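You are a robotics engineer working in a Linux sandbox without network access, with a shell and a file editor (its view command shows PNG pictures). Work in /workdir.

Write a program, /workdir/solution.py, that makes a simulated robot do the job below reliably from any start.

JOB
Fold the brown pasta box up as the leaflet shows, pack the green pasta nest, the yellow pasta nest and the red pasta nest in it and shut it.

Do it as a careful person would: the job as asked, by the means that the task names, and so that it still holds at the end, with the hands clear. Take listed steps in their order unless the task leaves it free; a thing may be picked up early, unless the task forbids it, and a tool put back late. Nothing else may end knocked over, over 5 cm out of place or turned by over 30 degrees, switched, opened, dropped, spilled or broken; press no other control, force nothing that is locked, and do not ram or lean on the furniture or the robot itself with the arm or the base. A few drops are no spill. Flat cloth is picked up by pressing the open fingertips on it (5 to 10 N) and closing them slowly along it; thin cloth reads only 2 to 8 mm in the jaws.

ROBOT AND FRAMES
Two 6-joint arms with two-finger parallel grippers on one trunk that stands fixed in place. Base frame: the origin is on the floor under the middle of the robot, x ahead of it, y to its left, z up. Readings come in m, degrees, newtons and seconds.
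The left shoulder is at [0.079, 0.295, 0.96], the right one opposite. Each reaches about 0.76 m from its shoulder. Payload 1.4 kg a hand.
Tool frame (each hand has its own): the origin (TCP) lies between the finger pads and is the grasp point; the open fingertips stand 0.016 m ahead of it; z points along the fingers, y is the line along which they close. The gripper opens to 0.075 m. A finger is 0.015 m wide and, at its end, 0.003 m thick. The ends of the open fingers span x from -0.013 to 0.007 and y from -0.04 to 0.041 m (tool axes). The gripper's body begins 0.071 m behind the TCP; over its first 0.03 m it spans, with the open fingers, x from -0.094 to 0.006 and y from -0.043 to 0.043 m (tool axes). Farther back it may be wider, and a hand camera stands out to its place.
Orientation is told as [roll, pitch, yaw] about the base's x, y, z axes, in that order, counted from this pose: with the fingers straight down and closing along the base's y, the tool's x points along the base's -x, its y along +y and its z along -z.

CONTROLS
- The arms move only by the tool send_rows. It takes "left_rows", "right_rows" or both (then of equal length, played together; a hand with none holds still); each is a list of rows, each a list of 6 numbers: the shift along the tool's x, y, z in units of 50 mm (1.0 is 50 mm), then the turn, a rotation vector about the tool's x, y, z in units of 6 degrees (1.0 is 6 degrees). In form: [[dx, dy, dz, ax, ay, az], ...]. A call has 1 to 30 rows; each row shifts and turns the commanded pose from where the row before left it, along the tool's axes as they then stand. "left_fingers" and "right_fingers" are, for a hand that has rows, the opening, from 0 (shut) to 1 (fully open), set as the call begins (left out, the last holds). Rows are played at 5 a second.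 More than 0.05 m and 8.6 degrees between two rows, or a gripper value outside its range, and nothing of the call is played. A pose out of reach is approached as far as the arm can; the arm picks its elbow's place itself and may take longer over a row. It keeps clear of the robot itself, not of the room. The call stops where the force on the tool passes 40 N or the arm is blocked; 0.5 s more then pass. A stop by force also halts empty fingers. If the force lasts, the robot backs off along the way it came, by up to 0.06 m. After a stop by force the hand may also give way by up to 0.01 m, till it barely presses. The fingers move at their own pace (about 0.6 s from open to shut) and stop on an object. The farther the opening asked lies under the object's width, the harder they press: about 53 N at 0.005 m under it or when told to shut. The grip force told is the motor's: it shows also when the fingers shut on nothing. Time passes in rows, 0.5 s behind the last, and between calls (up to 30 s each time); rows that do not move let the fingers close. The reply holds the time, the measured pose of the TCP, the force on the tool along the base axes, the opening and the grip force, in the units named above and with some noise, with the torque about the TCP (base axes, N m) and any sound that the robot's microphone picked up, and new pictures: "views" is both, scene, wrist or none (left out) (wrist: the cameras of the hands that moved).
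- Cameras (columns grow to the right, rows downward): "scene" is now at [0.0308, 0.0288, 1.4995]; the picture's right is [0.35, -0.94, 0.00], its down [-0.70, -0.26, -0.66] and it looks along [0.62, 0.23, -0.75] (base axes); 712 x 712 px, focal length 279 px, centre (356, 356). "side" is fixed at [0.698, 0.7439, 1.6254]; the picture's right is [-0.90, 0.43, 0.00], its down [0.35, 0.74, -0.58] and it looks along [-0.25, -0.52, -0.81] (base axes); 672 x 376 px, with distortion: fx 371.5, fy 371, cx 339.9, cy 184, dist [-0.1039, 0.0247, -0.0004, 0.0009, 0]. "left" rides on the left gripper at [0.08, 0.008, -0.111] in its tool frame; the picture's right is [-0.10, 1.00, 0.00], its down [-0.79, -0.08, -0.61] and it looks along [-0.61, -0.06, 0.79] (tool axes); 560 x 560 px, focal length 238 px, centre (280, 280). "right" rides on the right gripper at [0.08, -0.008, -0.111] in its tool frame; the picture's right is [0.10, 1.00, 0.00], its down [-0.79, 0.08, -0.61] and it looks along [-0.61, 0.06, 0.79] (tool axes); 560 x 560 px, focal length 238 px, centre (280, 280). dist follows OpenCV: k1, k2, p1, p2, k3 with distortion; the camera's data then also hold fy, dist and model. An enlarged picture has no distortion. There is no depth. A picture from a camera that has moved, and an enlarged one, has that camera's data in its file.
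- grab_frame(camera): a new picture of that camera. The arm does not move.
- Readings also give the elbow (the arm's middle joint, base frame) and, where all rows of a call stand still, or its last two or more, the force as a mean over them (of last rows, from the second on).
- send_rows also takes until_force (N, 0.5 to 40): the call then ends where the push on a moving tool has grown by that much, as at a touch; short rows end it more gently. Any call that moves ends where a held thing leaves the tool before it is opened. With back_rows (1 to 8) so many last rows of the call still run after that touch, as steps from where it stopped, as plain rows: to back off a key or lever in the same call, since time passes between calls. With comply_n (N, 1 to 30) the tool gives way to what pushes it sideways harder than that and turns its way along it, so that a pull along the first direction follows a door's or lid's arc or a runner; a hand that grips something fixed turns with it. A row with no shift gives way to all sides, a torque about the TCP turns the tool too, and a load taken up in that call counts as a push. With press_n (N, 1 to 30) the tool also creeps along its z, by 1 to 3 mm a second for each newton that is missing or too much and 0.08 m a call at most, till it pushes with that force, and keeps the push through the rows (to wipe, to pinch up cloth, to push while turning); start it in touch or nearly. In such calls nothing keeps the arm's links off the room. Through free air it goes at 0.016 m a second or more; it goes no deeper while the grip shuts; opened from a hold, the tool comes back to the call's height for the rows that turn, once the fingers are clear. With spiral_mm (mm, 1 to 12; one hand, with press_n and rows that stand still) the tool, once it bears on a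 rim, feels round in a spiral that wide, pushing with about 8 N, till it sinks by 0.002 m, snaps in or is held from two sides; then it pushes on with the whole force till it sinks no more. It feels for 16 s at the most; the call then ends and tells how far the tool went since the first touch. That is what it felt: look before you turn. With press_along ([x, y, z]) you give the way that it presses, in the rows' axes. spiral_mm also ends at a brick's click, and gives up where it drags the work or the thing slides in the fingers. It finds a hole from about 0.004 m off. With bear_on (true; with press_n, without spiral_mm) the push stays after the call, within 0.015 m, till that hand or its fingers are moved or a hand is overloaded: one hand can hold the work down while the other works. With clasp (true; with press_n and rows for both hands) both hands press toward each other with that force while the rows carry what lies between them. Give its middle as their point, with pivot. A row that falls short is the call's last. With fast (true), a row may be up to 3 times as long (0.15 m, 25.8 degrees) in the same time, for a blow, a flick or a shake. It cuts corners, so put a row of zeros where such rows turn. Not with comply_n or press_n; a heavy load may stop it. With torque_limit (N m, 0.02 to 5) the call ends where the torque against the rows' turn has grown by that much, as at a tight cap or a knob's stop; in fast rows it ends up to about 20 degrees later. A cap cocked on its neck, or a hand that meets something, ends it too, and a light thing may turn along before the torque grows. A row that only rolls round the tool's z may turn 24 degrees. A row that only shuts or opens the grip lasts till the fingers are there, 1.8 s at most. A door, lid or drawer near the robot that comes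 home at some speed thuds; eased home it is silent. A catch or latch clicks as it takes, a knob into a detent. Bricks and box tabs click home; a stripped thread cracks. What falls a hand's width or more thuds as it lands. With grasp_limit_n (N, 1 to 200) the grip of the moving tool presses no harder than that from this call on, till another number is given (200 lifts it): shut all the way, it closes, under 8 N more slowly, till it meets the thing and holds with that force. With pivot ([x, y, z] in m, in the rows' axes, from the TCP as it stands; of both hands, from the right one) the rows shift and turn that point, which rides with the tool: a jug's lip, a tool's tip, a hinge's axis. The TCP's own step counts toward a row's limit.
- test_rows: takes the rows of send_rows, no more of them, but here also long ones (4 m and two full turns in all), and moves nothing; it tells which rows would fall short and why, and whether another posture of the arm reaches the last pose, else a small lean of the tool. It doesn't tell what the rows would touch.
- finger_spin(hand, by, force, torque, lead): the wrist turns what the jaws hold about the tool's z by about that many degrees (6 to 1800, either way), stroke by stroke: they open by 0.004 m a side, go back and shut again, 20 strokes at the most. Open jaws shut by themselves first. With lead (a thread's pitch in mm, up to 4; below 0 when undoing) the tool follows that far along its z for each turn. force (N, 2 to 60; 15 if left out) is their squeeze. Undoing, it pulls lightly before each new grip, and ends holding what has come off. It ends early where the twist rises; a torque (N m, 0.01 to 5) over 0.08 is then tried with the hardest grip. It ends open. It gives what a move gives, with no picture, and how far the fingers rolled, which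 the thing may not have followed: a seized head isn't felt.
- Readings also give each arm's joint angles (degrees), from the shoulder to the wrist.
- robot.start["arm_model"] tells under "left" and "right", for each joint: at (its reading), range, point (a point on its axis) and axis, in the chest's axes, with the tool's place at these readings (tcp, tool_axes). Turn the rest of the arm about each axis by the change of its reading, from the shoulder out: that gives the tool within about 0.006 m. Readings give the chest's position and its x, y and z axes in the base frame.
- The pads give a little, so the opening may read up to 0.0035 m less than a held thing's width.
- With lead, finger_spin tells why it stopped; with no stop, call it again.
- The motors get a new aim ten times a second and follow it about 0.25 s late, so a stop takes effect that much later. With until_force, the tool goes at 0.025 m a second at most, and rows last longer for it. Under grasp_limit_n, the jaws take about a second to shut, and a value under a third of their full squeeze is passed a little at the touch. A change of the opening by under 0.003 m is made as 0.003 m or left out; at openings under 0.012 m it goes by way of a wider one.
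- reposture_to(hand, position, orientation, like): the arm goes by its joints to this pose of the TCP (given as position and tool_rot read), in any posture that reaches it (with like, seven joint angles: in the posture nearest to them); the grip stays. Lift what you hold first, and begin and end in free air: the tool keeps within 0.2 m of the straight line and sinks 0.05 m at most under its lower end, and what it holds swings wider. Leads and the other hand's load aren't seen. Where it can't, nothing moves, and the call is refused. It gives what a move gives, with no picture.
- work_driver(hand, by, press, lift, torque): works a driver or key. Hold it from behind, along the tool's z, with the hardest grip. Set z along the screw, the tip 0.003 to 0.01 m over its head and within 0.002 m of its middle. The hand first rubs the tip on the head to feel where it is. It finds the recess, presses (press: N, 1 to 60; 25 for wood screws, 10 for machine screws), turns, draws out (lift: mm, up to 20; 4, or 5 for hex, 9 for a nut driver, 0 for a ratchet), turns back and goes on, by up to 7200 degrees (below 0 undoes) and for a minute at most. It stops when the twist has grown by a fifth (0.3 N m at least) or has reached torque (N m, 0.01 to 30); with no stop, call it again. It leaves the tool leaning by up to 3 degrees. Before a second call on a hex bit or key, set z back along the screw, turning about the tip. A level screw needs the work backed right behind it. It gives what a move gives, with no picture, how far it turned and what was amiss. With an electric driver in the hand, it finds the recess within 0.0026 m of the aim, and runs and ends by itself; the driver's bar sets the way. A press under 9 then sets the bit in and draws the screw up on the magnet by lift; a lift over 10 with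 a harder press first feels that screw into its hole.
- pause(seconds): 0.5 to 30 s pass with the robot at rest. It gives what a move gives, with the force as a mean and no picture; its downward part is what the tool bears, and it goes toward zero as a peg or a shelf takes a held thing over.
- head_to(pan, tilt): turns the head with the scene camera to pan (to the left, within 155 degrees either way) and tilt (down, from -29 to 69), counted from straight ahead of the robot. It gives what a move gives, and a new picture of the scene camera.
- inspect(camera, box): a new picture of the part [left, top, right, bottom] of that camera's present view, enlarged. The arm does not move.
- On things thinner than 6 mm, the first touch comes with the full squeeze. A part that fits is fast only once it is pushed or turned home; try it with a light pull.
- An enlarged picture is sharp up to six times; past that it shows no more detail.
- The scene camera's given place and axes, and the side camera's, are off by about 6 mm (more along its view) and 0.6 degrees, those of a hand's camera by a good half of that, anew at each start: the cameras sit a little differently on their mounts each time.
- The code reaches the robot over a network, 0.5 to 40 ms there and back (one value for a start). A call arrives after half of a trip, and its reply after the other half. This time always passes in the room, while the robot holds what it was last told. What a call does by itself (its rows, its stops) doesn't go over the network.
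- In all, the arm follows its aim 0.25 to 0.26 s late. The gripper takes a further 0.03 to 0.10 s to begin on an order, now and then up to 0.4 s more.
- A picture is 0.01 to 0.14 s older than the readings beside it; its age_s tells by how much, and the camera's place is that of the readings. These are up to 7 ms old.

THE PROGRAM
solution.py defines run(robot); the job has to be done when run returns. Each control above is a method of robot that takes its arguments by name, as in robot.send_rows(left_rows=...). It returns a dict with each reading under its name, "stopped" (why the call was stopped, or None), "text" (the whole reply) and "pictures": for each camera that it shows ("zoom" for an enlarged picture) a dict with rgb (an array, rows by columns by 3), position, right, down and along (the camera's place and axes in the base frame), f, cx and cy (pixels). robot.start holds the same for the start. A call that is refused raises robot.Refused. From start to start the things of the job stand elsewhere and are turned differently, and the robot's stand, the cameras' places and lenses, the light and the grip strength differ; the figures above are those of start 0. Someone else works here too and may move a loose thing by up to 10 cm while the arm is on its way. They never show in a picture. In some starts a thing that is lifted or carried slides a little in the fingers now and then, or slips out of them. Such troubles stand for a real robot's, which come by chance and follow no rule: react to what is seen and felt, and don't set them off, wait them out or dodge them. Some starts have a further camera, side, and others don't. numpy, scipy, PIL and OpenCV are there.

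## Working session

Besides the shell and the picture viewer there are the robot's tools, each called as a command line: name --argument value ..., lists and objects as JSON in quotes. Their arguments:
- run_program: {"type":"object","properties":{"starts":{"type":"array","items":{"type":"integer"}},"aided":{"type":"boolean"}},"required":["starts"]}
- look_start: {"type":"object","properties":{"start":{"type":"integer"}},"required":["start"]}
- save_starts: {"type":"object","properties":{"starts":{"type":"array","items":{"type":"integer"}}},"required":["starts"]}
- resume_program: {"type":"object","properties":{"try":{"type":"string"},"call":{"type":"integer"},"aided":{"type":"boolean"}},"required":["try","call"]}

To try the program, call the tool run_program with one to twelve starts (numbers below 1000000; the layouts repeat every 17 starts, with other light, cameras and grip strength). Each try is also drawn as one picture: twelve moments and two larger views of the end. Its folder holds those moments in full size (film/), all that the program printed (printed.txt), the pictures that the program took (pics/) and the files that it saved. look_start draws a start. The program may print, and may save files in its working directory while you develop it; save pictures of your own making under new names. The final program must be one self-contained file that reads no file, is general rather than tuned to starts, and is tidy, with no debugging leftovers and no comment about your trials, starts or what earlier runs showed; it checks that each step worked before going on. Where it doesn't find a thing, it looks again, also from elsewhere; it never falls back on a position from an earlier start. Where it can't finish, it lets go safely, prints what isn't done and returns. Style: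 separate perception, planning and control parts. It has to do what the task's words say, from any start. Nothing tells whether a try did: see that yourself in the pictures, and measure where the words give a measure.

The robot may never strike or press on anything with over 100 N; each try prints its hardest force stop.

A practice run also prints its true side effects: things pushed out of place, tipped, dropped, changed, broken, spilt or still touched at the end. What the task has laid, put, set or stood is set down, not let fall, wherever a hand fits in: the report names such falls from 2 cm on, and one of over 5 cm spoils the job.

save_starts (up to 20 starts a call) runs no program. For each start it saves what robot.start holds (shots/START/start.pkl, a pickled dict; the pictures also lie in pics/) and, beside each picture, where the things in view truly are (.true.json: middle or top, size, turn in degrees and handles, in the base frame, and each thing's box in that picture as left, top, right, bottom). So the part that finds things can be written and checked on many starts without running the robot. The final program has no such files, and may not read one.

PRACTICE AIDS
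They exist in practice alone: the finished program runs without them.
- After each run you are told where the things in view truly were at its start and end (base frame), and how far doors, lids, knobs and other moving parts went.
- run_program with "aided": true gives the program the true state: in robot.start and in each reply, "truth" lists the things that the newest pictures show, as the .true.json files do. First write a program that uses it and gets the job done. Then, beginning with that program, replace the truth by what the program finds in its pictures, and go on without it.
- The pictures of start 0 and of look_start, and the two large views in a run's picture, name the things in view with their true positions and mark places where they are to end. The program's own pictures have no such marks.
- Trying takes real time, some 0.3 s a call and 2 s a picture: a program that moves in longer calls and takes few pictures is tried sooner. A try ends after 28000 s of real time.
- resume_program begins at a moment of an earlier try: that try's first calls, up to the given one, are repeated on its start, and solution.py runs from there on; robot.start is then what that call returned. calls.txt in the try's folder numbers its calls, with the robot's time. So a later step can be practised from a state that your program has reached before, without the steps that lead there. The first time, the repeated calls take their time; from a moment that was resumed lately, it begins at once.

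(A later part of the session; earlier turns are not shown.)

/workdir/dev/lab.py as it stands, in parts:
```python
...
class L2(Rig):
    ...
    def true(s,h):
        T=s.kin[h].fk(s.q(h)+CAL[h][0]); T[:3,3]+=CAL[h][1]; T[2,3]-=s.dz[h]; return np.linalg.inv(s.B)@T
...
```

```bash
cd /workdir && cat src/a_math.py src/b_shapes.py src/c_arm.py
```

```text
"""Folds a pasta box from its flat blank, packs three pasta nests in it and shuts it.

Lengths are in mm, angles in degrees (joint angles in radians) and forces in N.
"""
import itertools

import cv2
import numpy as np
from scipy.ndimage import gaussian_filter1d
from scipy.optimize import least_squares
from scipy.spatial.distance import cdist
from scipy.spatial.transform import Rotation

HANDS = ('left', 'right')
X, Y, Z = np.eye(3)


class Trouble(Exception):
    """A step of the job can't be done."""


# ======================================================================================
# Geometry
# ======================================================================================

def sind(angle):
    return np.sin(np.radians(angle))


def cosd(angle):
    return np.cos(np.radians(angle))


def unit(v):
    v = np.asarray(v, float)
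    return v / (np.linalg.norm(v, axis=-1, keepdims=True) + 1e-12)


def dot(a, b):
    return (a * b).sum(-1)


def turn(axis, degrees):
    """Rotation matrices about one axis."""
    x, y, z = unit(axis)
    k = np.array([[0, -z, y], [z, 0, -x], [-y, x, 0]])
    a = np.radians(degrees)[..., None, None]
    return np.eye(3) + np.sin(a) * k + (1 - np.cos(a)) * (k @ k)


def rotate(rotation, v):
    return (rotation @ np.asarray(v, float)[..., None])[..., 0]


def pose(position=(0, 0, 0), rotation=np.eye(3)):
    position = np.asarray(position, float)
    out = np.zeros(np.broadcast_shapes(position.shape[:-1], rotation.shape[:-2]) + (4, 4))
    out[..., :3, :3], out[..., :3, 3], out[..., 3, 3] = rotation, position, 1
    return out


def inverse(frame):
    back = np.swapaxes(frame[..., :3, :3], -1, -2)
    return pose(-rotate(back, frame[..., :3, 3]), back)


def place(frame, points):
    """Points (n, 3), or one point, carried by each of the frames."""
    points = np.asarray(points, float)
    if points.ndim == 1:
        return rotate(frame[..., :3, :3], points) + frame[..., :3, 3]
    return points @ np.swapaxes(frame[..., :3, :3], -1, -2) + frame[..., None, :3, 3]


def swing(point, axis, degrees):
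    """The motion of turning about a line."""
    rotation = turn(axis, degrees)
    return pose(point - rotate(rotation, point), rotation)


def twist(v):
    """The pose for a shift and a rotation vector (radians)."""
    return pose(v[:3], Rotation.from_rotvec(v[3:6]).as_matrix())


def untwist(frame):
    return np.concatenate([frame[..., :3, 3], Rotation.from_matrix(frame[..., :3, :3]).as_rotvec()], -1)


def between(a, b, share):
    step = untwist(inverse(a) @ b)
    return a @ twist(step * share)


def resample(wanted, given, rows):
    return np.stack([np.interp(wanted, given, column) for column in np.transpose(rows)], -1)


def nearest_rotation(matrix):
    u, _, v = np.linalg.svd(matrix)
    return u @ v


def angle_about(axis, a, b):
    """Signed angle (radians) from a to b, seen along the axis."""
    return np.arctan2(dot(np.cross(a, b), axis), dot(a, b) - dot(a, axis) * dot(b, axis))


def pointing(z, x):
    """The rotation whose z axis is z and whose x axis is as near to x as it can be."""
    z = unit(z)
    x = unit(x - z * dot(z, np.asarray(x, float))[..., None])
    return np.stack([x, np.cross(z, x), z], -1)


def held_at(point, rotation, spot):
    """The tool pose that has its spot (tool frame) at the point."""
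    return pose(point - rotate(rotation, spot), rotation)


# ======================================================================================
# Model of the box
# ======================================================================================
# The box's frame has its origin under the middle of the base, +y toward the lid and +z up.

CARD = 2.6
WALL = 48.0


class Block:
    """A convex outline (anticlockwise), drawn out from one height to another, at a pose."""

    def __init__(self, frame, outline, low, high):
        self.frame, self.outline, self.low, self.high = frame, np.array(outline, float), low, high
        along = unit(np.roll(self.outline, -1, 0) - self.outline)
        self.normals = along[:, ::-1] * [1, -1]

    def distance(self, points):
        local = (points - self.frame[:3, 3]) @ self.frame[:3, :3]
        across = (local[..., :2] @ self.normals.T - dot(self.outline, self.normals)).max(-1)
        upward = np.maximum(self.low - local[..., 2], local[..., 2] - self.high)
        return np.hypot(np.maximum(across, 0), np.maximum(upward, 0)) + np.minimum(np.maximum(across, upward), 0)

    def hides(self, eye, points):
        """Which of the points the block hides from the eye."""
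        eye = place(inverse(self.frame), eye)
        rays = place(inverse(self.frame), points) - eye
        normals = np.vstack([np.c_[self.normals, np.zeros(len(self.normals))], Z, -Z])
        room = np.r_[dot(self.outline, self.normals), self.high, -self.low] - normals @ eye
        rate = rays @ normals.T
        share = room / np.where(np.abs(rate) < 1e-9, 1e-9, rate)
        enter = np.where(rate < 0, share, 0).max(1)
        return np.maximum(enter, 0) < np.minimum(np.where(rate >= 0, share, 1).min(1), 1)


def rectangle(left, right, near, far):
    return [(left, near), (right, near), (right, far), (left, far)]


class Panel:
    """A panel of the flat blank: what it hangs on, its crease, the way it sticks out and its outline."""

    def __init__(self, parent, crease, outward, outline):
        self.parent, self.outline = parent, np.array(outline, float)
        self.crease, self.outward = np.array([*crease, CARD / 2]), np.array([*outward, 0.0])
        self.axis = np.cross(self.outward, Z)
        self.length = ((self.outline - crease) @ outward).max()

    def mirrored(self):
        flip = np.array([-1, 1])
        return Panel(self.parent.replace('right', 'left'), self.crease[:2] * flip, self.outward[:2] * flip,
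                     self.outline[::-1] * flip)


def _panels():
    right = {
        'right side': Panel('base', (91.5, 0), (1, 0), rectangle(91.5, 139.5, -73.6, 73.6)),
        'right front ear': Panel('right side', (116, -73.2), (0, -1), [
            (94.5, -73.2), (94.5, -133.5), (127.5, -133.5), (137.5, -113.5), (137.5, -73.2)]),
        'right back ear': Panel('right side', (116, 73.2), (0, 1), [
            (94.5, 73.2), (137.5, 73.2), (137.5, 109.6), (127.5, 129.6), (94.5, 129.6)]),
        'right wing': Panel('lid', (87, 196.5), (1, 0), [
            (87, 131.5), (97, 136), (103, 140), (115, 156), (126.3, 176), (126.3, 247.5), (87, 262)])}
    return {
        'base': Panel(None, (0, 0), (0, 1), rectangle(-91.5, 91.5, -76.5, 76.5)),
        'front wall': Panel('base', (0, -76.5), (0, -1), rectangle(-92.3, 92.3, -124.5, -76.5)),
        'wall top': Panel('front wall', (0, -124.5), (0, -1), rectangle(-88.3, 88.3, -131.1, -124.5)),
        'inner wall': Panel('wall top', (0, -131.1), (0, -1), [(-85.6, -178), (85.6, -178), (88.3, -131.1), (-88.3, -131.1)]),
        'back wall': Panel('base', (0, 76.5), (0, 1), rectangle(-91.5, 91.5, 76.5, 124.7)),
        'lid': Panel('back wall', (0, 124.7), (0, 1), rectangle(-87, 87, 124.7, 267.7)),
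        'flap': Panel('lid', (0, 267.7), (0, 1), [(-81.4, 267.7), (81.4, 267.7), (69.7, 308.5), (-69.7, 308.5)]),
        **right, **{name.replace('right', 'left'): panel.mirrored() for name, panel in right.items()}}


PANELS = _panels()


class Box:
    """Where the box is and how far each of its creases is folded."""

    def __init__(self, frame, angles=None):
        self.frame = frame
        self.angles = {name: 0.0 for name in PANELS} | (angles or {})

    def folded(self, angles):
        return Box(self.frame, self.angles | angles)

    def at(self, frame):
        return Box(frame, self.angles)

    def panel(self, name):
        """What carries a panel's points from the flat blank to their place in the room."""
        panel = PANELS[name]
        if panel.parent is None:
            return self.frame
        return self.panel(panel.parent) @ swing(panel.crease, panel.axis, self.angles[name])

    def blocks(self):
        return {name: Block(self.panel(name), panel.outline, 0, CARD) for name, panel in PANELS.items()}


# ======================================================================================
# Shape of the robot
# ======================================================================================

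PLATFORM = Block(np.eye(4), rectangle(-72, 160, -415, 415), 820, 900)
TIP = 16.0


def _balls(first, last, count, radius):
    return np.c_[np.linspace(first, last, count), np.full(count, radius)]


def _finger():
    """Balls (x, y, z, radius) that fill a finger whose pad lies at y = 0."""
    rows = []
    for z in (14.7, 11, 7, 2, -4, -10, -17, -24, -32, -40, -48):
        radius = np.interp(z, [-45, -8, 16], [11, 2.8, 1.25])
        back = np.interp(z, [-42, -34, -22, 7, 16], [-94, -65, -45, -13, -4])
        count = int((6 - back - 2 * radius) / max(5, 1.6 * radius)) + 2
        rows.append(_balls((back + radius, radius, z), (6 - radius, radius, z), count, radius))
    return np.vstack(rows)


FINGER = _finger()
PALM = np.vstack([_balls((x, -29, -70), (x, 29, -70), 4, 15) for x in np.linspace(-80, -8, 5)]
                 + [_balls((-44, 0, -105), (-44, 0, -150), 3, 34), _balls((0, 0, -115), (60, 0, -115), 5, 9),
                    [(82, 0, -113, 25)]])


def hand_balls(gap):
    """Balls that fill the gripper, in the tool's frame."""
    finger = FINGER + [0, gap / 2, 0, 0]
    return np.vstack([finger, finger * [1, -1, 1, 1], PALM])


def rough_hand(gap):
    """A few balls round the gripper, in the tool's frame."""
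    half = np.array([(0, 2, 8, 9), (-9, 3, -8, 15), (-17, 6, -32, 23), (-58, 9, -48, 24)]) + [0, gap / 2, 0, 0]
    half = np.vstack([half, (-70, 20, -70, 30), (-18, 20, -70, 30)])
    return np.vstack([half, half * [1, -1, 1, 1], (-44, 0, -108, 35), (-44, 0, -145, 35), (15, 0, -115, 14), (45, 0, -115, 14),
                      (82, 0, -113, 25)])


def carry(frames, balls):
    centres = place(frames, balls[:, :3])
    return np.concatenate([centres, np.broadcast_to(balls[:, 3:], centres.shape[:-1] + (1,))], -1)


def clearance(balls, blocks):
    """The least distance from the balls (..., n, 4) to any of the blocks."""
    return np.min([(block.distance(balls[..., :3]) - balls[..., 3]).min(-1) for block in blocks], 0)


def apart(a, b):
    """The least distance from the balls a (..., n, 4) to the balls b (k, 4)."""
    distances = cdist(a[..., :3].reshape(-1, 3), b[:, :3]) - b[:, 3]
    return (distances.min(1).reshape(a.shape[:-1]) - a[..., 3]).min(-1)


# ======================================================================================
# Model of an arm
# ======================================================================================

class Chain:
    """The six joints of an arm, as the robot describes them."""

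    USED = [0, 1, 3, 4, 5, 6]

    def __init__(self, start, hand):
        model = start['arm_model'][hand]
        chest = np.array(start['chest position']) * 1000
        self.home = np.radians(model['at'])[self.USED]
        self.low, self.high = np.radians(model['range'])[self.USED].T
        self.points = np.array(model['point'])[self.USED] * 1000 + chest
        self.axes = unit(np.array(model['axis'])[self.USED])
        self.tool = pose(np.array(model['tcp']) * 1000 + chest, nearest_rotation(np.array(model['tool_axes']).T))
        self.wrist = self.points[5] + self.axes[5] * dot(self.points[4] - self.points[5], self.axes[5])

    def links(self, q):
        """How each link has moved from its home pose: (..., 6, 4, 4)."""
        moved, out = np.eye(4), []
        for i in range(6):
            moved = moved @ swing(self.points[i], self.axes[i], np.degrees(q[..., i] - self.home[i]))
            out.append(moved)
        return np.stack(out, -3)

    def forward(self, q):
        return self.links(q)[..., 5, :, :] @ self.tool

    def joints(self, q):
        """A point on each joint's axis, and that axis."""
        links = self.links(q)
        return rotate(links[..., :3, :3], self.points) + links[..., :3, 3], rotate(links[..., :3, :3], self.axes)

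    def balls(self, q):
        """Balls that fill the upper arm, the forearm and the wrist."""
        p, links = self.points, self.links(q)
        outward = unit(p[4] - self.wrist)
        parts = {1: _balls(p[1] + 90 * unit(p[2] - p[1]), p[2], 4, 55), 2: _balls(p[2] + 45 * Z, p[3], 7, 44),
                 3: np.vstack([_balls(p[3], p[3] + 30 * outward, 2, 42), _balls(self.wrist, self.wrist + 62 * outward, 3, 38)])}
        return np.concatenate([carry(links[..., link, :, :], balls) for link, balls in parts.items()], -2)

    def torques(self, q, point, force):
        """The joint torques (N m) that make the tool push with a force at a point."""
        points, axes = self.joints(q)
        return dot(axes, np.cross(point[..., None, :] - points, np.asarray(force)[..., None, :])) / 1000

    def solve(self, tool):
        """Joint angles for tool poses. Beyond reach the elbow comes out past straight."""
        p, a = self.points, self.axes
        moved = tool @ inverse(self.tool)
        normal = a[1]
        wrist = place(moved, self.wrist) - p[0]
        outward = np.cross(normal, Z)
        d0 = angle_about(a[0], outward * np.sign(outward @ (self.wrist - p[0])), wrist)
        back = turn(a[0], -np.degrees(d0))
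        wrist, rest = rotate(back, wrist) + p[0], back @ moved[..., :3, :3]
        aim = rotate(rest, a[5])
        d4 = (np.arcsin(np.clip(aim @ normal, -1, 1)) - np.arcsin(a[5] @ normal)) * np.sign(np.cross(a[4], a[5]) @ normal)
        tilt = turn(a[4], np.degrees(d4))
        pitch = angle_about(normal, rotate(tilt, a[5]), aim)
        lean = turn(normal, np.degrees(pitch))
        d5 = angle_about(a[5], a[4], rotate(np.swapaxes(lean @ tilt, -1, -2) @ rest, a[4]))
        span = wrist - rotate(lean, self.wrist - p[3]) - p[1]
        upper, fore = p[2] - p[1], p[3] - p[2]
        cosine = (dot(span, span) - upper @ upper - fore @ fore) / (2 * np.sqrt((upper @ upper) * (fore @ fore)))
        bend = np.arccos(np.clip(cosine, -1, 1)) - 3 * np.maximum(cosine - 1, 0)
        bent = angle_about(normal, upper, fore)
        d2 = np.sign(bent) * bend - bent
        d1 = angle_about(normal, upper + rotate(turn(normal, np.degrees(d2)), fore), span)
        q = self.home + np.stack([d0, d1, d2, pitch - d1 - d2, d4, d5], -1)
        middle = (self.low + self.high) / 2
        return (q - middle + np.pi) % (2 * np.pi) - np.pi + middle

    def margin(self, q):
        """Degrees left to the nearest joint's end, or to a stretched elbow."""
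        low = np.maximum(self.low, np.radians([-180, -180, 20, -180, -180, -180]))
        return np.degrees(np.minimum(q - low, self.high - q).min(-1))


class Arm:
    """An arm with what is known of how its true pose differs from its readings."""

    STIFFNESS = np.array([310, 300, 300, 20, 18, 12.0])
    REST = np.radians([-50, -30, 108, 74, 90, 0])
    FRICTION = np.array([1.0, 1.5, 1.5, 0.12, 0.1, 0.1])
    GIVE = np.array([1.5, 1.1, 1.0, 7.5, 5.4, 10.0]) / 1000

    def __init__(self, start, hand):
        self.hand = hand
        self.chain = Chain(start, hand)
        self.offsets, self.shift, self.mount = np.zeros(6), np.zeros(3), np.zeros(6)
        self.camera = inverse(self.read_pose(start)) @ camera_pose(start['pictures'][hand])
        self.camera[:3, 3] = 80, 7.5 if hand == 'left' else -7.5, -111

    def read_pose(self, reply):
        rotation = Rotation.from_euler('xyz', reply[self.hand + '_tool_rot'], degrees=True).as_matrix()
        return pose(np.array(reply[self.hand + '_position']) * 1000, rotation * [-1, 1, -1])

    def read_joints(self, reply):
        return self.chain.solve(self.read_pose(reply))

    def sag(self, q):
        """How far the hand's weight bends the wrist beyond what the motors read."""
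        return self.GIVE * self.chain.torques(q, place(self.chain.forward(q), (-40, 0, -110)), (0, 0, -9.0)) * (np.arange(6) > 2)

    def true_joints(self, q, aim=None):
        """The joints' true angles at readings q, with the motors aiming at aim."""
        torque = 0 if aim is None else self.STIFFNESS * (aim - q)
        return q + self.offsets + self.sag(q) - self.GIVE * torque

    def tool(self, q):
        return pose(self.shift) @ self.chain.forward(q)

    def solve(self, tool):
        return self.chain.solve(pose(-self.shift) @ tool)

    def outline(self, q, gap):
        """Balls round the arm and its hand."""
        return np.concatenate([self.chain.balls(q) + [*self.shift, 0], carry(self.tool(q), rough_hand(gap))], -2)

    def aim(self, q, force=(0, 0, 0), spot=(0, 0, 0)):
        """What to tell the motors, so that the joints truly stand at q while the tool's spot pushes with the force."""
        tool = self.chain.forward(q)
        torque = self.chain.torques(q, tool[..., :3, 3] + rotate(tool[..., :3, :3], spot), force)
        return q - self.offsets - self.sag(q) + torque * (1 / self.STIFFNESS + self.GIVE)

    def push(self, q, aim, spot):
        """The force with which the tool's spot pushes, as the motors' lag shows it."""
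        levers = self.chain.torques(q, place(self.chain.forward(q), spot), np.eye(3)).T
        return np.linalg.lstsq(levers / self.FRICTION[:, None], self.STIFFNESS * (aim - q) / self.FRICTION, rcond=None)[0]


def camera_pose(picture):
    return pose(np.array(picture['position']) * 1000, nearest_rotation(np.c_[picture['right'], picture['down'], picture['along']]))
```

```bash
cd /workdir && cat src/e_plan.py src/f_rig.py
```

```text
# ======================================================================================
# Planning: ways for the hands
# ======================================================================================

class Stroke:
    """A way for one hand: its tool poses, and the force that a spot of it exerts at each."""

    def __init__(self, arm, tools, spot, forces, gap, cost=0.0):
        self.arm, self.hand, self.tools, self.spot, self.gap, self.cost = arm, arm.hand, tools, spot, gap, cost
        self.forces = np.broadcast_to(forces, tools.shape[:-2] + (3,))
        self.joints = arm.solve(tools)
        self.points = place(tools, spot)

    def aims(self, load=1.0, shift=(0, 0, 0)):
        return self.arm.aim(self.arm.solve(pose(shift) @ self.tools), self.forces * load, self.spot)

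    def outline(self):
        """Balls round the arm and the hand, both where they are and where the motors aim."""
        some = np.unique(np.linspace(0, len(self.tools) - 1, 5).round().astype(int))
        balls = self.arm.outline(np.vstack([self.joints[some], self.aims()[some]]), self.gap).reshape(-1, 4)
        return balls[np.unique((balls / 14).round(), axis=0, return_index=True)[1]]


class Choices:
    """Many ways to do the same thing: tools (m, n, 4, 4), spots (m, 3), forces (m, n, 3), dislike (m).

    The box is in the given shapes along the way, and the fingers may touch the named panels.
    """

    def __init__(self, tools, spots, forces, gap, dislike, boxes, touched=()):
        self.tools, self.gap, self.boxes, self.touched = tools, gap, boxes, touched
        self.spots = np.broadcast_to(spots, (len(tools), 3))
        self.forces = np.broadcast_to(forces, tools.shape[:2] + (3,))
        self.dislike = np.broadcast_to(dislike, len(tools))


def shortfall(have, least, ample):
    """Nothing where there is ample room, 1 at the least that will do, and endless below that."""
    return np.where(have < least, np.inf, np.maximum((ample - have) / (ample - least), 0) ** 2)


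class Planner:
    """Picks, from the ways to do a thing, those that the arms reach with room to spare."""

    def __init__(self, arms, table):
        self.arms, self.table, self.things = arms, table, []

    def room(self, arm, q, gap):
        """How near the arm comes to the platform or a thing, and all but its fingers to the table."""
        balls = arm.outline(q, gap)
        palm = carry(arm.tool(q), PALM)
        return np.minimum(clearance(balls, [PLATFORM] + self.things), (palm[..., 2] - palm[..., 3]).min(-1) - self.table + 10)

    def box_room(self, tools, gap, box, touched=()):
        """How near the hand comes to the box, but for its fingers and the panels that they are to touch."""
        blocks = box.blocks()
        fingers = carry(tools, hand_balls(gap)[:-len(PALM)])
        room = [clearance(fingers, [block]) * (2.5 if name in touched else 1) + (8 if name in touched else 0)
                for name, block in blocks.items()]
        return np.minimum(np.min(room, 0), clearance(carry(tools, PALM), blocks.values()) - 3)

    def strokes(self, choices, hand, most=1, beside=None):
        """The best of the choices for a hand, best first, clear of the balls beside."""
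        arm, gap = self.arms[hand], choices.gap
        some = np.unique(np.linspace(0, choices.tools.shape[1] - 1, 7).round().astype(int))
        q = arm.solve(choices.tools[:, some])
        cost = choices.dislike + shortfall(arm.chain.margin(q).min(1), 4, 16)
        cost[np.abs(np.diff(q, axis=1)).max((1, 2), initial=0) > 2] = np.inf
        order = np.argsort(cost)[:np.isfinite(cost).sum()]
        found, size = [], 170 // len(some)
        for first in range(0, len(order), size):
            batch = order[first:first + size]
            limit = sorted(found)[most - 1][0] if len(found) >= most else np.inf
            if cost[batch[0]] >= limit:
                break
            aims = arm.aim(q[batch], choices.forces[batch][:, some], choices.spots[batch][:, None])
            told = arm.outline(aims, gap)
            room = np.minimum(self.room(arm, q[batch], gap), clearance(told, [PLATFORM]))
            total = cost[batch] + shortfall(arm.chain.margin(aims).min(1), 1, 6) + shortfall(room.min(1), 12, 30)
            if beside is not None:
                total += shortfall(np.minimum(apart(arm.outline(q[batch], gap), beside), apart(told, beside) + 6).min(1), 10, 32)
            for step in some:
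                left = total < limit
                if left.any():
                    room = self.box_room(choices.tools[batch[left], step], gap, choices.boxes[step], choices.touched)
                    total[left] += shortfall(room, 1.5, 7) / 2
            found += [(c, i) for c, i in zip(total, batch) if c < limit]
        return [Stroke(arm, choices.tools[i], choices.spots[i], choices.forces[i], gap, c) for c, i in sorted(found)[:most]]

    def single(self, choices, hands=HANDS, beside=None):
        return min((s for hand in hands for s in self.strokes(choices, hand, 1, beside)), key=lambda s: s.cost, default=None)

    def pair(self, holds, works, hands=HANDS):
        """The best strokes for one hand to hold while the other does the works, one after the other."""
        best, plan = np.inf, None
        for hand in hands:
            options = []
            for work in works:
                options.append(self.strokes(work, hand, 24))
                if not options[-1]:
                    break
            if not all(options):
                continue
            for rank in (0, 5, 13, 23):
                seeds = [strokes[min(rank, len(strokes) - 1)] for strokes in options]
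                if sum(seed.cost for seed in seeds) >= best - 0.3:
                    break
                hold = self.single(holds, [other(hand)], np.vstack([seed.outline() for seed in seeds]))
                if hold is not None and hold.cost + sum(seed.cost for seed in seeds) < best:
                    best, plan = hold.cost + sum(seed.cost for seed in seeds), [hold] + seeds
        return plan

    def route(self, hand, start, goal, gap, box, beside):
        """Joint angles that lead from start to goal, clear of everything and of the balls beside."""
        arm = self.arms[hand]

        def room(q):
            tools = arm.tool(q)
            fingers = carry(tools, hand_balls(gap))
            return np.min([self.room(arm, q, gap) - 6, self.box_room(tools, gap, box), apart(arm.outline(q, gap), beside) - 8,
                           (fingers[..., 2] - fingers[..., 3]).min(-1) - self.table, 4 * arm.chain.margin(q)], 0)

        def clear(a, b):
            count = int(np.abs(b - a).max() / 0.04) + 3
            q = np.linspace(a, b, count)
            tips = place(arm.tool(q), (0, 0, TIP))
            need = np.min([least + 0.3 * np.linalg.norm(tips - end, axis=1) for end, least in ends], 0)
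            return np.all(room(q) >= np.minimum(need, 18))

        def raised(q, by):
            return arm.solve(pose(by) @ arm.tool(q))

        ends = [(place(arm.tool(q), (0, 0, TIP)), min(room(q[None])[0], 10) - 2) for q in (start, goal)]
        if clear(start, goal):
            return np.array([start, goal])
        random = np.random.default_rng(0)
        trees = [[[start]], [[goal]]]
        for attempt in range(240):
            side = attempt % 2
            stem = trees[side][-1 if attempt < 8 else random.integers(len(trees[side]))]
            if attempt < 6:
                q = raised(stem[-1], 40 * Z)
            elif attempt < 8:
                q = np.r_[stem[-1][0], arm.REST[1:]]
            elif random.random() < 0.5:
                q = raised(stem[-1], random.normal(0, 35, 3) + 40 * Z - 30 * arm.tool(stem[-1])[:3, 2])
            else:
                q = stem[-1] + random.uniform(0.2, 1) * (arm.REST - stem[-1]) * (random.random(6) < 0.7)
            if clear(stem[-1], q):
                trees[side].append(stem + [q])
                for branch in sorted(trees[1 - side], key=lambda b: len(b) + np.abs(b[-1] - q).max())[:5]:
                    if clear(q, branch[-1]):
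                        way = stem + [q] + branch[::-1]
                        return np.array(way[::-1] if side else way)
        return None


def other(hand):
    return HANDS[1 - HANDS.index(hand)]


# ======================================================================================
# Planning: ways to hold and fold card
# ======================================================================================

CORNERS = np.array([(x, y, TIP) for x in (6, -4) for y in (2.5, -2.5)])
DOWN = np.diag([-1.0, 1, -1])
FLAT = ('base', 'back wall', 'lid', 'front wall', 'wall top', 'inner wall')


def grid(*values):
    """Each combination of the values, as one array for each."""
    return [np.array(column, float) for column in zip(*itertools.product(*values))]


def slanted(ahead, lean, tilt, spin):
    """Tool rotations with the fingers down, leant toward ahead, tilted across it and spun from it."""
    across = np.cross(ahead, Z)
    return turn(across, lean) @ turn(ahead, tilt) @ turn(Z, spin) @ pointing(-Z, ahead)


def foremost(rotations, ways):
    """The corner of the shut fingertips that leads in a direction."""
    return CORNERS[np.argmax(rotate(np.swapaxes(rotations, -1, -2), ways) @ CORNERS.T, 1)]


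def pressing(boxes, name, points, force):
    """Ways to hold the box still, with the shut fingertips on a panel that lies flat: points (x, y, dislike)."""
    index, lean, heading, spin = grid(range(len(points)), (5, 17, 29, 40), range(-90, 91, 30), range(-135, 136, 45))
    points = np.array(points, float)[index.astype(int)]
    rotations = turn(Z, heading) @ turn(Y, -lean) @ turn(Z, spin) @ DOWN
    spots = foremost(rotations, -Z)
    tools = held_at(place(boxes[0].panel(name), np.c_[points[:, :2], np.full(len(points), CARD)]), rotations, spots)
    return Choices(tools[:, None].repeat(len(boxes), 1), spots, force, 0, points[:, 2] + (lean / 55) ** 2, boxes, FLAT)


def pushing(boxes, name, points, depths, lifts, inward, leans, touched):
    """Ways to fold with the shut fingers against a panel's edge, at points (x, y, dislike) of it.

    The fingertips reach past the edge by depths, and push with lifts across the panel and with inward along it.
    """
    panel = PANELS[name]
    frames = np.array([box.panel(name) for box in boxes])
    outward, across = rotate(frames[:, :3, :3], panel.outward), frames[:, :3, 2]
    ahead = unit(np.cross(rotate(frames[0, :3, :3], panel.axis), Z))
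    index, lean, tilt, spin = grid(range(len(points)), list(leans), range(-36, 37, 12), (-90, -60, -20, 20, 60, 90))
    points = np.array(points, float)[index.astype(int)]
    rotations = slanted(ahead, lean, tilt, spin)
    leant = turn(np.cross(ahead, Z), lean)
    spots = foremost(rotations, rotate(leant, ahead - 0.05 * Z))
    fingers = rotate(leant, -Z)[:, None]
    past = np.where(dot(fingers, across)[..., None] < 0, fingers, -outward) * np.reshape(depths, (-1, 1))
    edges = np.swapaxes(place(frames, np.c_[points[:, :2], np.zeros(len(points))]), 0, 1)
    forces = across * np.reshape(lifts, (-1, 1)) - outward * np.reshape(inward, (-1, 1))
    raised = rotate(rotations, spots - foremost(rotations, -Z))[:, 2]
    dislike = points[:, 2] + np.array([leans[value] for value in lean]) + (tilt / 50) ** 2 + 0.3 * cosd(spin)
    dislike[raised > max(0.7, np.min(depths) / 2)] = np.inf
    return Choices(held_at(edges + past, rotations[:, None], spots[:, None]), spots, forces, 0, dislike, boxes, touched)


def sweeping(boxes, name, point, height, forces):
    """Ways to turn an upright panel, with the shut fingertips low on its outer face."""
    frames = np.array([box.panel(name) for box in boxes])
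    across = unit(frames[:, :3, 2] * [1, 1, 0])
    turned = np.degrees(np.unwrap(np.arctan2(across[:, 1], across[:, 0])))
    lean, heading, spin, follow = grid((3, 12, 22), range(-80, 81, 40), range(-180, 180, 25), (0, 0.4, 0.8))
    spins = spin[:, None] + follow[:, None] * (turned - turned[0])
    rotations = (turn(Z, heading) @ turn(Y, -lean))[:, None] @ turn(Z, spins) @ DOWN
    middle = CORNERS.mean(0)
    reach = (rotate(np.swapaxes(rotations, -1, -2), across) @ (CORNERS - middle).T).max(-1)
    tips = place(frames, (*point, 0)) - across * reach[..., None]
    tips[..., 2] = boxes[0].frame[2, 3] + height + 5 * sind(lean)[:, None]
    return Choices(held_at(tips, rotations, middle), middle, across * np.reshape(forces, (-1, 1)), 0,
                   (lean / 45) ** 2 + follow / 8, boxes, [name])


def rolling(boxes, name, point, forces, gaps):
    """Ways to roll a panel over the top, with the leading fingertip of the open hand on its outer face."""
    frames = np.array([box.panel(name) for box in boxes])
    ahead = boxes[0].frame[:3, 1]
    along, tilt, spin = grid((-20, 0, 20), range(-36, 37, 9), (-90, 90))
    rotations = slanted(ahead, 0 * tilt, tilt, spin)
    spots = np.stack([np.where(tilt * spin > 0, -4.0, 6), np.sign(rotations[:, :, 1] @ ahead) * (gaps / 2 + 1.25), TIP + 0 * tilt], 1)
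    spots[:, 0] = foremost(rotations, -Z)[:, 0]
    tips = np.swapaxes(place(frames, np.c_[along, point + 0 * along, -1 + 0 * along]), 0, 1)
    return Choices(held_at(tips, rotations[:, None], spots[:, None]), spots, forces, gaps, (tilt / 45) ** 2 + np.abs(along) / 100,
                   boxes, [name, 'wall top'])


def pinching(boxes, name, point, into, tilts, gap):
    """Ways to hold a panel by its faces at a point, with the fingers coming in along into (on the flat blank)."""
    tilt, flip = grid(tilts, (1, -1))
    fingers = rotate(turn(Z, tilt), [*into, 0])
    grips = pose([*point, CARD / 2], pointing(fingers, flip[:, None] * np.cross(fingers, Z)))
    tools = np.array([box.panel(name) for box in boxes]) @ grips[:, None]
    return Choices(tools, np.zeros(3), np.zeros(3), gap, (tilt / 50) ** 2, boxes, [name])


# ======================================================================================
# Control
# ======================================================================================

FAST, STEADY, SLOW = 35.0, 12.0, 4.0
FULL_GAP = 75.0


class Rig:
    """Moves the arms along paths of motor angles and keeps track of what they were told."""

    def __init__(self, robot, start):
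        self.robot, self.reply = robot, robot.start
        self.arms = {hand: Arm(start, hand) for hand in HANDS}
        self.aims = {hand: self.read(hand) for hand in HANDS}

    def read(self, hand):
        return self.arms[hand].read_joints(self.reply)

    def joints(self, hand):
        return self.arms[hand].true_joints(self.read(hand), self.aims[hand])

    def tool(self, hand):
        return self.arms[hand].tool(self.joints(hand))

    def gap(self, hand):
        return self.reply[hand + '_finger_gap'] * 1000

    def push(self, hand, spot):
        return self.arms[hand].push(self.read(hand), self.aims[hand], spot)

    def _rows(self, paths, pace):
        """The hands' aims, in step with each other and about pace mm apart."""
        count = max(len(aims) for aims in paths.values())
        share = np.linspace(0, 1, 4 * count + 21)
        fine, cost = {}, 1e-9
        for hand, aims in paths.items():
            aims = np.vstack([self.aims[hand], aims])
            fine[hand] = resample(share, np.linspace(0, 1, len(aims)), aims)
            tools = self.arms[hand].chain.forward(fine[hand])
            steps = untwist(inverse(tools[:-1]) @ tools[1:])
            cost = np.maximum(cost, np.linalg.norm(steps[:, :3], axis=1) / pace)
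            cost = np.maximum(cost, np.degrees(np.linalg.norm(steps[:, 3:], axis=1)) / min(7.5, 0.5 * pace))
        cost = np.r_[0, np.cumsum(cost)]
        marks = np.linspace(0, cost[-1], int(np.ceil(cost[-1])) + 1)[1:]
        return {hand: resample(marks, cost, aims) for hand, aims in fine.items()}

    def play(self, paths, pace=STEADY, gaps=None, rest=0, **options):
        """Sends each hand in paths along its aims. Tells whether they ran to the end."""
        paths = self._rows({hand: np.atleast_2d(aims) for hand, aims in paths.items()}, pace)
        count = max(len(aims) for aims in paths.values()) + rest
        paths = {hand: aims[np.minimum(np.arange(count), len(aims) - 1)] for hand, aims in paths.items()}
        for first in range(0, count, 30):
            call = dict(options)
            if first + 30 < count:
                call.pop('views', None)
            for hand, aims in paths.items():
                tools = self.arms[hand].chain.forward(np.vstack([self.aims[hand], aims[first:first + 30]]))
                steps = untwist(inverse(tools[:-1]) @ tools[1:])
                call[hand + '_rows'] = (steps / np.r_[[50] * 3, [np.radians(6)] * 3]).tolist()
                if gaps and hand in gaps:
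                    call[hand + '_fingers'] = float(np.clip(gaps[hand] / FULL_GAP, 0, 1))
            self.reply = self.robot.send_rows(**call)
            if self.reply['stopped'] or 'out of reach' in self.reply['text']:
                for hand in (HANDS if self.reply['stopped'] else paths):
                    self.aims[hand] = self.read(hand)
                return False
            for hand, aims in paths.items():
                self.aims[hand] = aims[first:first + 30][-1]
        return True
```

```bash
cd /workdir && cat dev/lab2.py dev/lab3.py dev/e9.py dev/dry.py mk.sh last.sh
```

```text
import pickle
np.set_printoptions(precision=1, suppress=True, linewidth=170)
_log=open('log.txt','w')
def log(*a): print(*a,file=_log,flush=True)
SHORT = {'left side': 'L', 'right side': 'R', 'left front ear': 'lf', 'right front ear': 'rf', 'left back ear': 'lb', 'right back ear': 'rb', 'front wall': 'F', 'wall top': 'T', 'inner wall': 'I', 'back wall': 'B', 'lid': 'D', 'lid flap': 'P', 'left lid wing': 'lw', 'right lid wing': 'rw'}
def angles(r):
    tr = {t['name'][16:]: t for t in r.get('truth', [])}
    a = ' '.join(f"{k}={tr[n]['now']:.0f}" for n, k in SHORT.items() if n in tr and abs(tr[n]['now']) > 0.5)
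    return a + ''.join(f" |{t['centre'][0]*1000:.0f},{t['centre'][1]*1000:.0f},{t['centre'][2]*1000:.0f},{t['yaw']:.0f}" + (f" tilt {t['tilt']}" if t['tilt'] else '') for t in r.get('truth', []) if t['name'] == 'brown pasta box')
def box_truth(r):
    t = [t for t in r['truth'] if t['name'] == 'brown pasta box'][0]
    return pose([t['centre'][0]*1000, t['centre'][1]*1000, 750], turn(Z,t['yaw']))
def slim(r): return {k:v for k,v in r.items()}
import json,time
CAL={'left': ([-0.00447, 0.00674, -0.00689, -0.06468, -0.00612, 0.02893], [-17.92, 1.13, 1.13]), 'right': ([0.0122, 0.02865, -0.03072, 0.0067, 0.03364, 0.01326], [-4.06, -2.3, -1.01])}
START=pickle.load(open('/workdir/shots/9/start.pkl','rb'))
START['truth']=json.load(open('/workdir/shots/9/pics/000_scene.true.json'))['things']
DRY=False
NAME={'lid flap':'flap','left lid wing':'left wing','right lid wing':'right wing'}
def V(*a): return np.array(a,float)
class Lab(Rig):
    def __init__(s,robot,known={}):
        Rig.__init__(s,robot,START)
        for h in HANDS:
            a=s.arms[h]; a.offsets=np.array(CAL[h][0]); a.shift=np.array(CAL[h][1])
            a.offsets=a.offsets-a.sag(a.solve(pose([350,100 if h=='left' else -50,850],turn(Y,-15)@DOWN)))
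        s.box=Box(box_truth(START),known); s.looked=False; s.rec=[]; s.tag=''; s.pl=Planner(s.arms,750)
        s.pl.things=[Block(s.box.frame,rectangle(255,400,-100,450),0,280),Block(s.box.frame,rectangle(-151,-41,-515,-235),0,33)]
        s.track()
    def save(s): pickle.dump(s.rec,open('rec.pkl','wb'))
    def track(s,dry={},r=None):
        if DRY: s.box=s.box.folded(dry); return
        r=r or s.reply
        for t in r.get('truth',[]):
            n=t['name'][16:]; n=NAME.get(n,n)
            if t['name']=='brown pasta box': s.box=s.box.at(box_truth(r))
            elif t['name'].startswith('brown pasta box') and n in PANELS: s.box=s.box.folded({n:t['now']})
    def sync(s):
        for h in HANDS:
            q=s.read(h); T=s.arms[h].chain.forward(q); T[2,3]+=8; q=s.arms[h].chain.solve(T); e=Rotation.from_matrix(T[:3,:3]*[-1,1,-1]).as_euler('xyz',degrees=True)
            s.reply=s.robot.reposture_to(hand=h,position=(T[:3,3]/1000).tolist(),orientation=e.tolist(),like=np.degrees(np.insert(q,2,0)).tolist()); s.aims[h]=q
    def go(s,paths,pace=STEADY,gaps=None,**kw):
        ok=s.play(paths,pace,gaps,**kw); s.rec.append((dict(s.aims),{k:v for k,v in s.reply.items()}))
        for l in s.reply['text'].split('\n'):
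            if 'sound' in l or 'click' in l or 'heard' in l: log('   !!',l[:150])
        if not ok: log('STOP',s.reply['stopped'],s.reply['text'].split('\n')[-3:]); s.save(); raise Trouble('stop')
    def pt(s,h,spot): return place(inverse(s.box.frame)@s.tool(h),spot)
    def F(s,h,spot): return s.box.frame[:3,:3].T@s.push(h,spot)
    def say(s,tag,*ks):
        f=lambda v,k=1:','.join(f'{x:.{k}f}' for x in v)
        log(tag,*[f"{k.hand[0]} p={f(s.pt(k.hand,k.spot))} F={f(s.F(k.hand,k.spot),0)}/{s.reply[k.hand+'_contact_force'][2]:.0f} g={s.gap(k.hand):.0f}" for k in ks],angles(s.reply))
    def travel(s,h,q,gap):
        o=other(h); a=s.arms[h]; beside=np.vstack([s.arms[o].outline(x,s.gap(o)) for x in (s.joints(o),s.aims[o])])
        way=s.pl.route(h,s.joints(h),q,max(gap,s.gap(h)),s.box,beside)
        if way is None: raise Trouble('no route '+h)
        s.go({h:a.aim(way[1:])},FAST,{h:gap},grasp_limit_n=200)
    def reach(s,k,by): s.travel(k.hand,k.arm.solve(pose(by)@k.tools[0]),k.gap)
    def shift(s,h,by,pace=STEADY,gap=None):
        a=s.arms[h]; q=s.joints(h); s.go({h:[a.aim(q),a.aim(a.solve(pose(by)@a.tool(q)))]},pace,None if gap is None else {h:gap})
    def park(s,*hs):
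        for h in hs or HANDS: s.travel(h,s.arms[h].REST,s.gap(h))
    def hold(s,k):
        s.reach(k,10*Z); s.go({k.hand:[k.aims(0)[0],k.aims()[0]]},8); s.say('hold',k)
    def describe(s,tag,ks):
        if ks is None: raise Trouble('no plan '+tag)
        for k in ks:
            T=inverse(s.box.frame)@k.tools[0]; log('PLAN',tag,k.hand,f'{k.cost:.2f}','at',place(T,k.spot).round(),'z',(T[:3,2]*100).round(),'x',(T[:3,0]*100).round())
        return ks
    def look(s,p=(0,0,30),half=70,cam='scene'):
        if cam=='scene' and not s.looked:
            d=s.box.frame[:3,3]-[30,0,1500]; s.looked=s.robot.head_to(pan=float(np.degrees(np.arctan2(d[1],d[0]))),tilt=60)['pictures']['scene']
        pic=s.looked if cam=='scene' else START['pictures']['side']
        c=place(inverse(camera_pose(pic)),place(s.box.frame,p)); u,v=pic['f']*c[:2]/c[2]+[pic['cx'],pic['cy']]
        r=s.robot.inspect(camera=cam,box=[int(u-half),int(v-half),int(u+half),int(v+half)]); s.track(r=r); return r
    def state(s): log('STATE',s.reply['t'],{k:round(v) for k,v in s.box.angles.items() if abs(v)>0.5},s.box.frame[:2,3],round(np.degrees(np.arctan2(s.box.frame[1,0],s.box.frame[0,0]))))
def shapes(box,name,angs): return [box.folded({name:a}) for a in angs]
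def both(g,hold,k,idx,pace=6,shift=(0,0,0),load=1,**kw):
    f=k.forces[idx]*load*[1,1,0]*0.7
    g.go({k.hand:k.aims(load,shift)[idx],hold.hand:hold.arm.aim(hold.joints[[0]*len(f)],hold.forces[0]-f,hold.spot)},pace,**kw)
def nudge(g,hold,k,top):
    out=unit(k.forces[0]*[-1,-1,0]); a=k.arm; h=k.hand; low=foremost(k.tools[:1,:3,:3],-Z)[0]
    g.reach(k,out*6+Z*10)
    q=a.solve(pose(out*4)@k.tools[0]); g.go({h:a.aim(q,-9*Z,k.spot)},SLOW); dz=place(g.tool(h),low)[2]-750; g.say(f'down dz={dz:.1f}',k)
    g.go({h:a.aim(a.solve(pose(Z*dz)@k.tools[0]),-4*Z-8*out,k.spot)},SLOW); g.say('edge',k)
    both(g,hold,k,[0],8,Z*dz); g.say('load',k)
    n=len(k.tools)
    for idx in ([1],[2,3],list(range(4,n))): both(g,hold,k,idx,5,Z*dz); g.say('lift',k)
    both(g,hold,k,[n-1],12,Z*dz+out*8,0); g.say('off',k); g.track(top); return dz
def away(g,k,by,top=None):
    a=k.arm; g.go({k.hand:a.aim(a.solve(pose(by)@g.tool(k.hand)))},STEADY)
def side(g,name,hands=HANDS):
    sx=np.sign(PANELS[name].crease[0]); pts=[(sx*139.5,y,abs(y)/100) for y in (-35,0,35)]; fam=[n for n in PANELS if n.startswith(name[:4]) and 'wing' not in n]
    A=np.array([0,0,4,8,13,18,24,30.]); N=pushing(shapes(g.box,name,A),name,pts,[0]*8,[-5,1,4,6,7.5,8.5,9,9],[16]*8,{0:0,6:0},fam)
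    A=np.array([8,8,18,28,40,52,64,76]); M=np.interp(A,[8,28,62,76],[0,.42,.42,.3])
    P=pushing(shapes(g.box,name,A),name,pts,[5.5]*8,M/0.046,np.interp(A,[10,50,76],[9,6,4])*(np.arange(len(A))>0),{0:0.4,8:0.1,16:0},fam)
    A=np.array([35,50,65,80,95,110,125,140.]); S=pushing(shapes(g.box,name,A),name,pts,[15]*8,np.interp(A,[50,90,130,140],[0,.14,.16,.25])/0.035,[0]*8,{0:0.1,8:0,16:0},fam)
    H=pressing(shapes(g.box,name,[0,140]),'base',[(-sx*x,y,abs(x-10)/150) for x in (-10,20,50) for y in (-45,0,45)],-24*Z)
    hold,k1,k2,k3=g.describe(name,g.pl.pair(H,[N,P,S],hands)); out=unit(k1.forces[0]*[-1,-1,0]); dz=-2
    g.stage(hold)
    if g.box.angles[name]<5: dz=nudge(g,hold,k1,{name:8})
    if g.box.angles[name]<5: raise Trouble('not cracked')
    if g.box.angles[name]<33:
        g.reach(k2,out*7+Z*(dz+3)); g.go({k2.hand:k2.aims(0,Z*dz+out*5)[0]},SLOW); g.say('ready',k2)
        for idx in ([0,1],[2,3,4],[5,6,7]): both(g,hold,k2,idx,6,Z*dz); g.say('break',k2)
        both(g,hold,k2,[5,4],14,Z*dz+out*12,0); g.track({name:42})
    g.reach(k3,out*7); both(g,hold,k3,list(range(8)),10,Z*dz); g.say('set',k3)
    g.reply=g.robot.pause(seconds=4); g.say('wait',k3)
    both(g,hold,k3,[6,5,4,3,2,1],14,Z*dz,0); g.say('rest',k3); g.track({name:80}); g.shift(hold.hand,12*Z); g.look(); g.state()
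def ear(g,name,top=152,hands=HANDS):
    p=PANELS[name]; sx=np.sign(p.crease[0]); sy=np.sign(p.crease[1]); b=g.box.folded({p.parent:88})
    A=np.r_[0,np.linspace(15,top,10)]; S=sweeping(shapes(b,name,A),name,(sx*100,sy*(73.2+42)),6.5,np.interp(A,[0,25,60,80],[0,3,3,1]))
    H=pressing(shapes(g.box,name,[0,top]),'base',[(x,y,0) for x in (-45,0,45) for y in (-40,0,40)]+[(x,y*-sy,0.1) for x in (-45,0,45) for y in (110,160)],-12*Z)
    hold,k=g.describe(name,g.pl.pair(H,[S],hands)); out=g.box.frame[:3,0]*sx
    g.stage(hold,k); g.reach(k,out*16); 
    for idx in ([0,1,2],[3,4,5],[6,7],[8,9,10]): both(g,hold,k,idx,8,-2*Z); g.say('ear',k)
    g.reply=g.robot.pause(seconds=3); g.say('wait',k)
    both(g,hold,k,[9,8,7,6,5,4],14,-2*Z,0); g.say('rest',k); g.track({name:88}); g.shift(k.hand,55*Z,FAST); g.shift(hold.hand,12*Z); g.look(); g.state()
def stage(g,hold,*ks):
    o=other(hold.hand)
    if apart(g.arms[o].outline(g.joints(o),g.gap(o)),hold.outline())<15: g.park(o)
    g.hold(hold)
Lab.stage=stage
def run(robot):
    g=Lab(robot,{'left side':42,'right side':79}); g.sync(); g.look()
    try:
        side(g,'left side')
        for n in ('left front ear','right front ear','left back ear','right back ear'): ear(g,n)
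    except Trouble as e: log('TROUBLE',e)
    g.park(); g.look(); g.state(); g.save()
import os,sys; os.chdir('/tmp')
exec(compile(open('/workdir/solution.py').read(),'solution.py','exec'))
DRY=True
class Fake:
    def __init__(s):
        s.start=dict(START); s.r=dict(START,stopped=None,text=''); s.a={h:Arm(START,h) for h in HANDS}; s.T={h:s.a[h].read_pose(START) for h in HANDS}
    def out(s,dt):
        s.r=dict(s.r,t=s.r['t']+dt)
        for h,T in s.T.items(): s.r[h+'_position']=T[:3,3]/1000; s.r[h+'_tool_rot']=Rotation.from_matrix(T[:3,:3]*[-1,1,-1]).as_euler('xyz',degrees=True)
        return s.r
    def reposture_to(s,hand,position,orientation,like): s.T[hand]=s.a[hand].read_pose({hand+'_position':position,hand+'_tool_rot':orientation}); return s.out(1)
    def send_rows(s,**k):
        for h in HANDS:
            for r in k.get(h+'_rows',[]): s.T[h]=s.T[h]@twist(np.array(r)*np.r_[[50]*3,[np.radians(6)]*3]); n=len(k[h+'_rows'])
            if h+'_fingers' in k: s.r[h+'_finger_gap']=k[h+'_fingers']*0.075
        return s.out(0.5+0.2*n)
    def head_to(s,**k): return dict(s.out(1),pictures=START['pictures'])
    def inspect(s,**k): return s.out(0)
    def pause(s,seconds): return s.out(seconds)
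f=Fake()
if len(sys.argv)>1:
    for h in HANDS: f.T[h]=f.a[h].chain.forward(Arm.REST)
    f.start=f.out(0)
try: run(f)
finally: print('dry t',f.r['t']); os.system("grep -a NEAR /tmp/log.txt | head -20; echo last: $(tail -1 /tmp/log.txt | cut -c1-100)")
#!/bin/sh
cat src/[a-y]_*.py dev/lab2.py dev/lab3.py "$@" > solution.py
#!/bin/bash
ls -d /workdir/runs/* | sort -V | tail -1
```

View /workdir/start0/pics/000_scene.png

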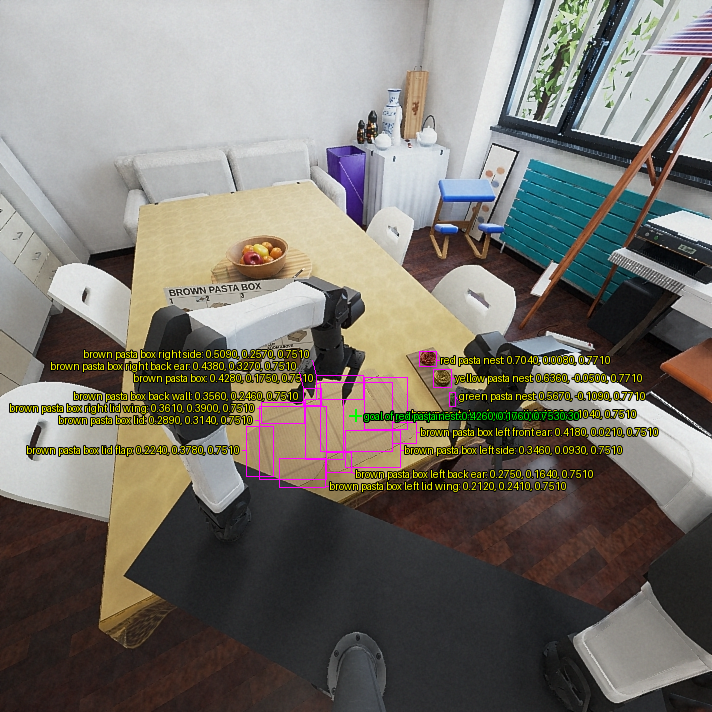

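```bash
cd /workdir && ls runs runs/022_start9 runs/001* runs/002* | head -80; python3 -c "
import json
d=json.load(open('shots/9/pics/000_scene.true.json'))
for t in d['things']: print(t)
" | cut -c1-420
```

```text
runs:
002_start3
003_start3
004_start3
005_start9
006_start9
007_start9
008_start9
009_start9
010_start9
011_start9
012_start9
013_start9
014_start9
015_start9
016_start9
017_start9
018_start9
019_start9
020_start9
021_start9
022_start9

runs/002_start3:
calls.txt
film
film.png
pics
printed.txt
solution.py

runs/022_start9:
calls.txt
film
film.png
log.txt
pics
printed.txt
rec.pkl
solution.py
{'name': 'brown pasta box', 'centre': [0.392, 0.069, 0.751], 'size': [0.183, 0.153, 0.003], 'yaw': 45.0, 'tilt': 0, 'foot_top_z': [0.75, 0.753], 'box': [296, 357, 361, 429]}
{'name': 'green pasta nest', 'centre': [0.655, -0.325, 0.771], 'size': [0.054, 0.054, 0.024], 'yaw': 47.0, 'tilt': 0, 'foot_top_z': [0.759, 0.783]}
{'name': 'brown pasta box inside', 'top': [0.391, 0.07, 0.753], 'size': [0.156, 0.116], 'yaw': 45.0}
{'name': 'yellow pasta nest', 'centre': [0.589, -0.264, 0.771], 'size': [0.054, 0.054, 0.024], 'yaw': 97.0, 'tilt': 0, 'foot_top_z': [0.759, 0.783], 'box': [420, 298, 438, 318]}
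{'name': 'red pasta nest', 'centre': [0.523, -0.202, 0.771], 'size': [0.054, 0.054, 0.024], 'yaw': 147.0, 'tilt': 0, 'foot_top_z': [0.759, 0.783], 'box': [403, 318, 423, 339]}
{'name': 'brown pasta box left back ear', 'centre': [0.24, 0.058, 0.751], 'handles': [[0.232, 0.079, 0.751]], 'moves': 'turns', 'axis': [0.71, 0.71, 0.0], 'pivot': [0.258, 0.038, 0.751], 'now': 0.0, 'shut_open': [90.0, 0.0], 'box': [303, 429, 333, 457]}
{'name': 'brown pasta box left side', 'centre': [0.31, -0.013, 0.751], 'moves': 'turns', 'axis': [-0.71, 0.71, 0.0], 'pivot': [0.328, 0.004, 0.751], 'now': 0.0, 'shut_open': [90.0, 0.0], 'box': [319, 384, 375, 442]}
{'name': 'brown pasta box back wall', 'centre': [0.321, 0.14, 0.751], 'moves': 'turns', 'axis': [0.71, 0.71, 0.0], 'pivot': [0.338, 0.123, 0.751], 'now': -0.0, 'shut_open': [90.0, 0.0], 'box': [249, 384, 318, 446]}
{'name': 'brown pasta box left lid wing', 'centre': [0.177, 0.135, 0.751], 'handles': [[0.159, 0.133, 0.751]], 'moves': 'turns', 'axis': [-0.71, 0.71, 0.0], 'pivot': [0.192, 0.146, 0.751], 'now': 0.0, 'shut_open': [90.0, 0.0], 'box': [275, 446, 302, 472]}
{'name': 'brown pasta box lid', 'centre': [0.253, 0.208, 0.751], 'moves': 'turns', 'axis': [0.71, 0.71, 0.0], 'pivot': [0.304, 0.157, 0.751], 'now': 0.0, 'shut_open': [90.0, 0.0], 'box': [202, 398, 301, 475]}
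{'name': 'brown pasta box left front ear', 'centre': [0.383, -0.085, 0.751], 'handles': [[0.406, -0.095, 0.751]], 'moves': 'turns', 'axis': [-0.71, -0.71, 0.0], 'pivot': [0.362, -0.065, 0.751], 'now': -0.0, 'shut_open': [90.0, 0.0], 'box': [361, 369, 386, 395]}
{'name': 'brown pasta box front wall', 'centre': [0.464, -0.002, 0.751], 'moves': 'turns', 'axis': [-0.71, -0.71, 0.0], 'pivot': [0.446, 0.015, 0.751], 'now': -0.0, 'shut_open': [90.0, 0.0], 'box': [325, 348, 373, 383]}
{'name': 'pasta board', 'centre': [0.589, -0.264, 0.754], 'size': [0.11, 0.28, 0.009], 'yaw': 47.0, 'tilt': 0, 'foot_top_z': [0.75, 0.759], 'box': [385, 283, 455, 355]}
{'name': 'brown pasta box right back ear', 'centre': [0.403, 0.221, 0.751], 'handles': [[0.386, 0.233, 0.751]], 'moves': 'turns', 'axis': [0.71, 0.71, 0.0], 'pivot': [0.423, 0.203, 0.751], 'now': 0.0, 'shut_open': [90.0, 0.0], 'box': [239, 372, 263, 397]}
{'name': 'brown pasta box wall top', 'centre': [0.483, -0.022, 0.751], 'moves': 'turns', 'axis': [-0.71, -0.71, 0.0], 'pivot': [0.48, -0.019, 0.751], 'now': -0.0, 'shut_open': [90.0, 0.0], 'box': [341, 345, 373, 369]}
{'name': 'brown pasta box lid flap', 'centre': [0.189, 0.272, 0.751], 'handles': [[0.18, 0.281, 0.751]], 'moves': 'turns', 'axis': [0.71, 0.71, 0.0], 'pivot': [0.203, 0.258, 0.751], 'now': 0.0, 'shut_open': [90.0, 0.0], 'box': [191, 444, 232, 478]}ls: cannot access 'runs/001*': No such file or directory
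```

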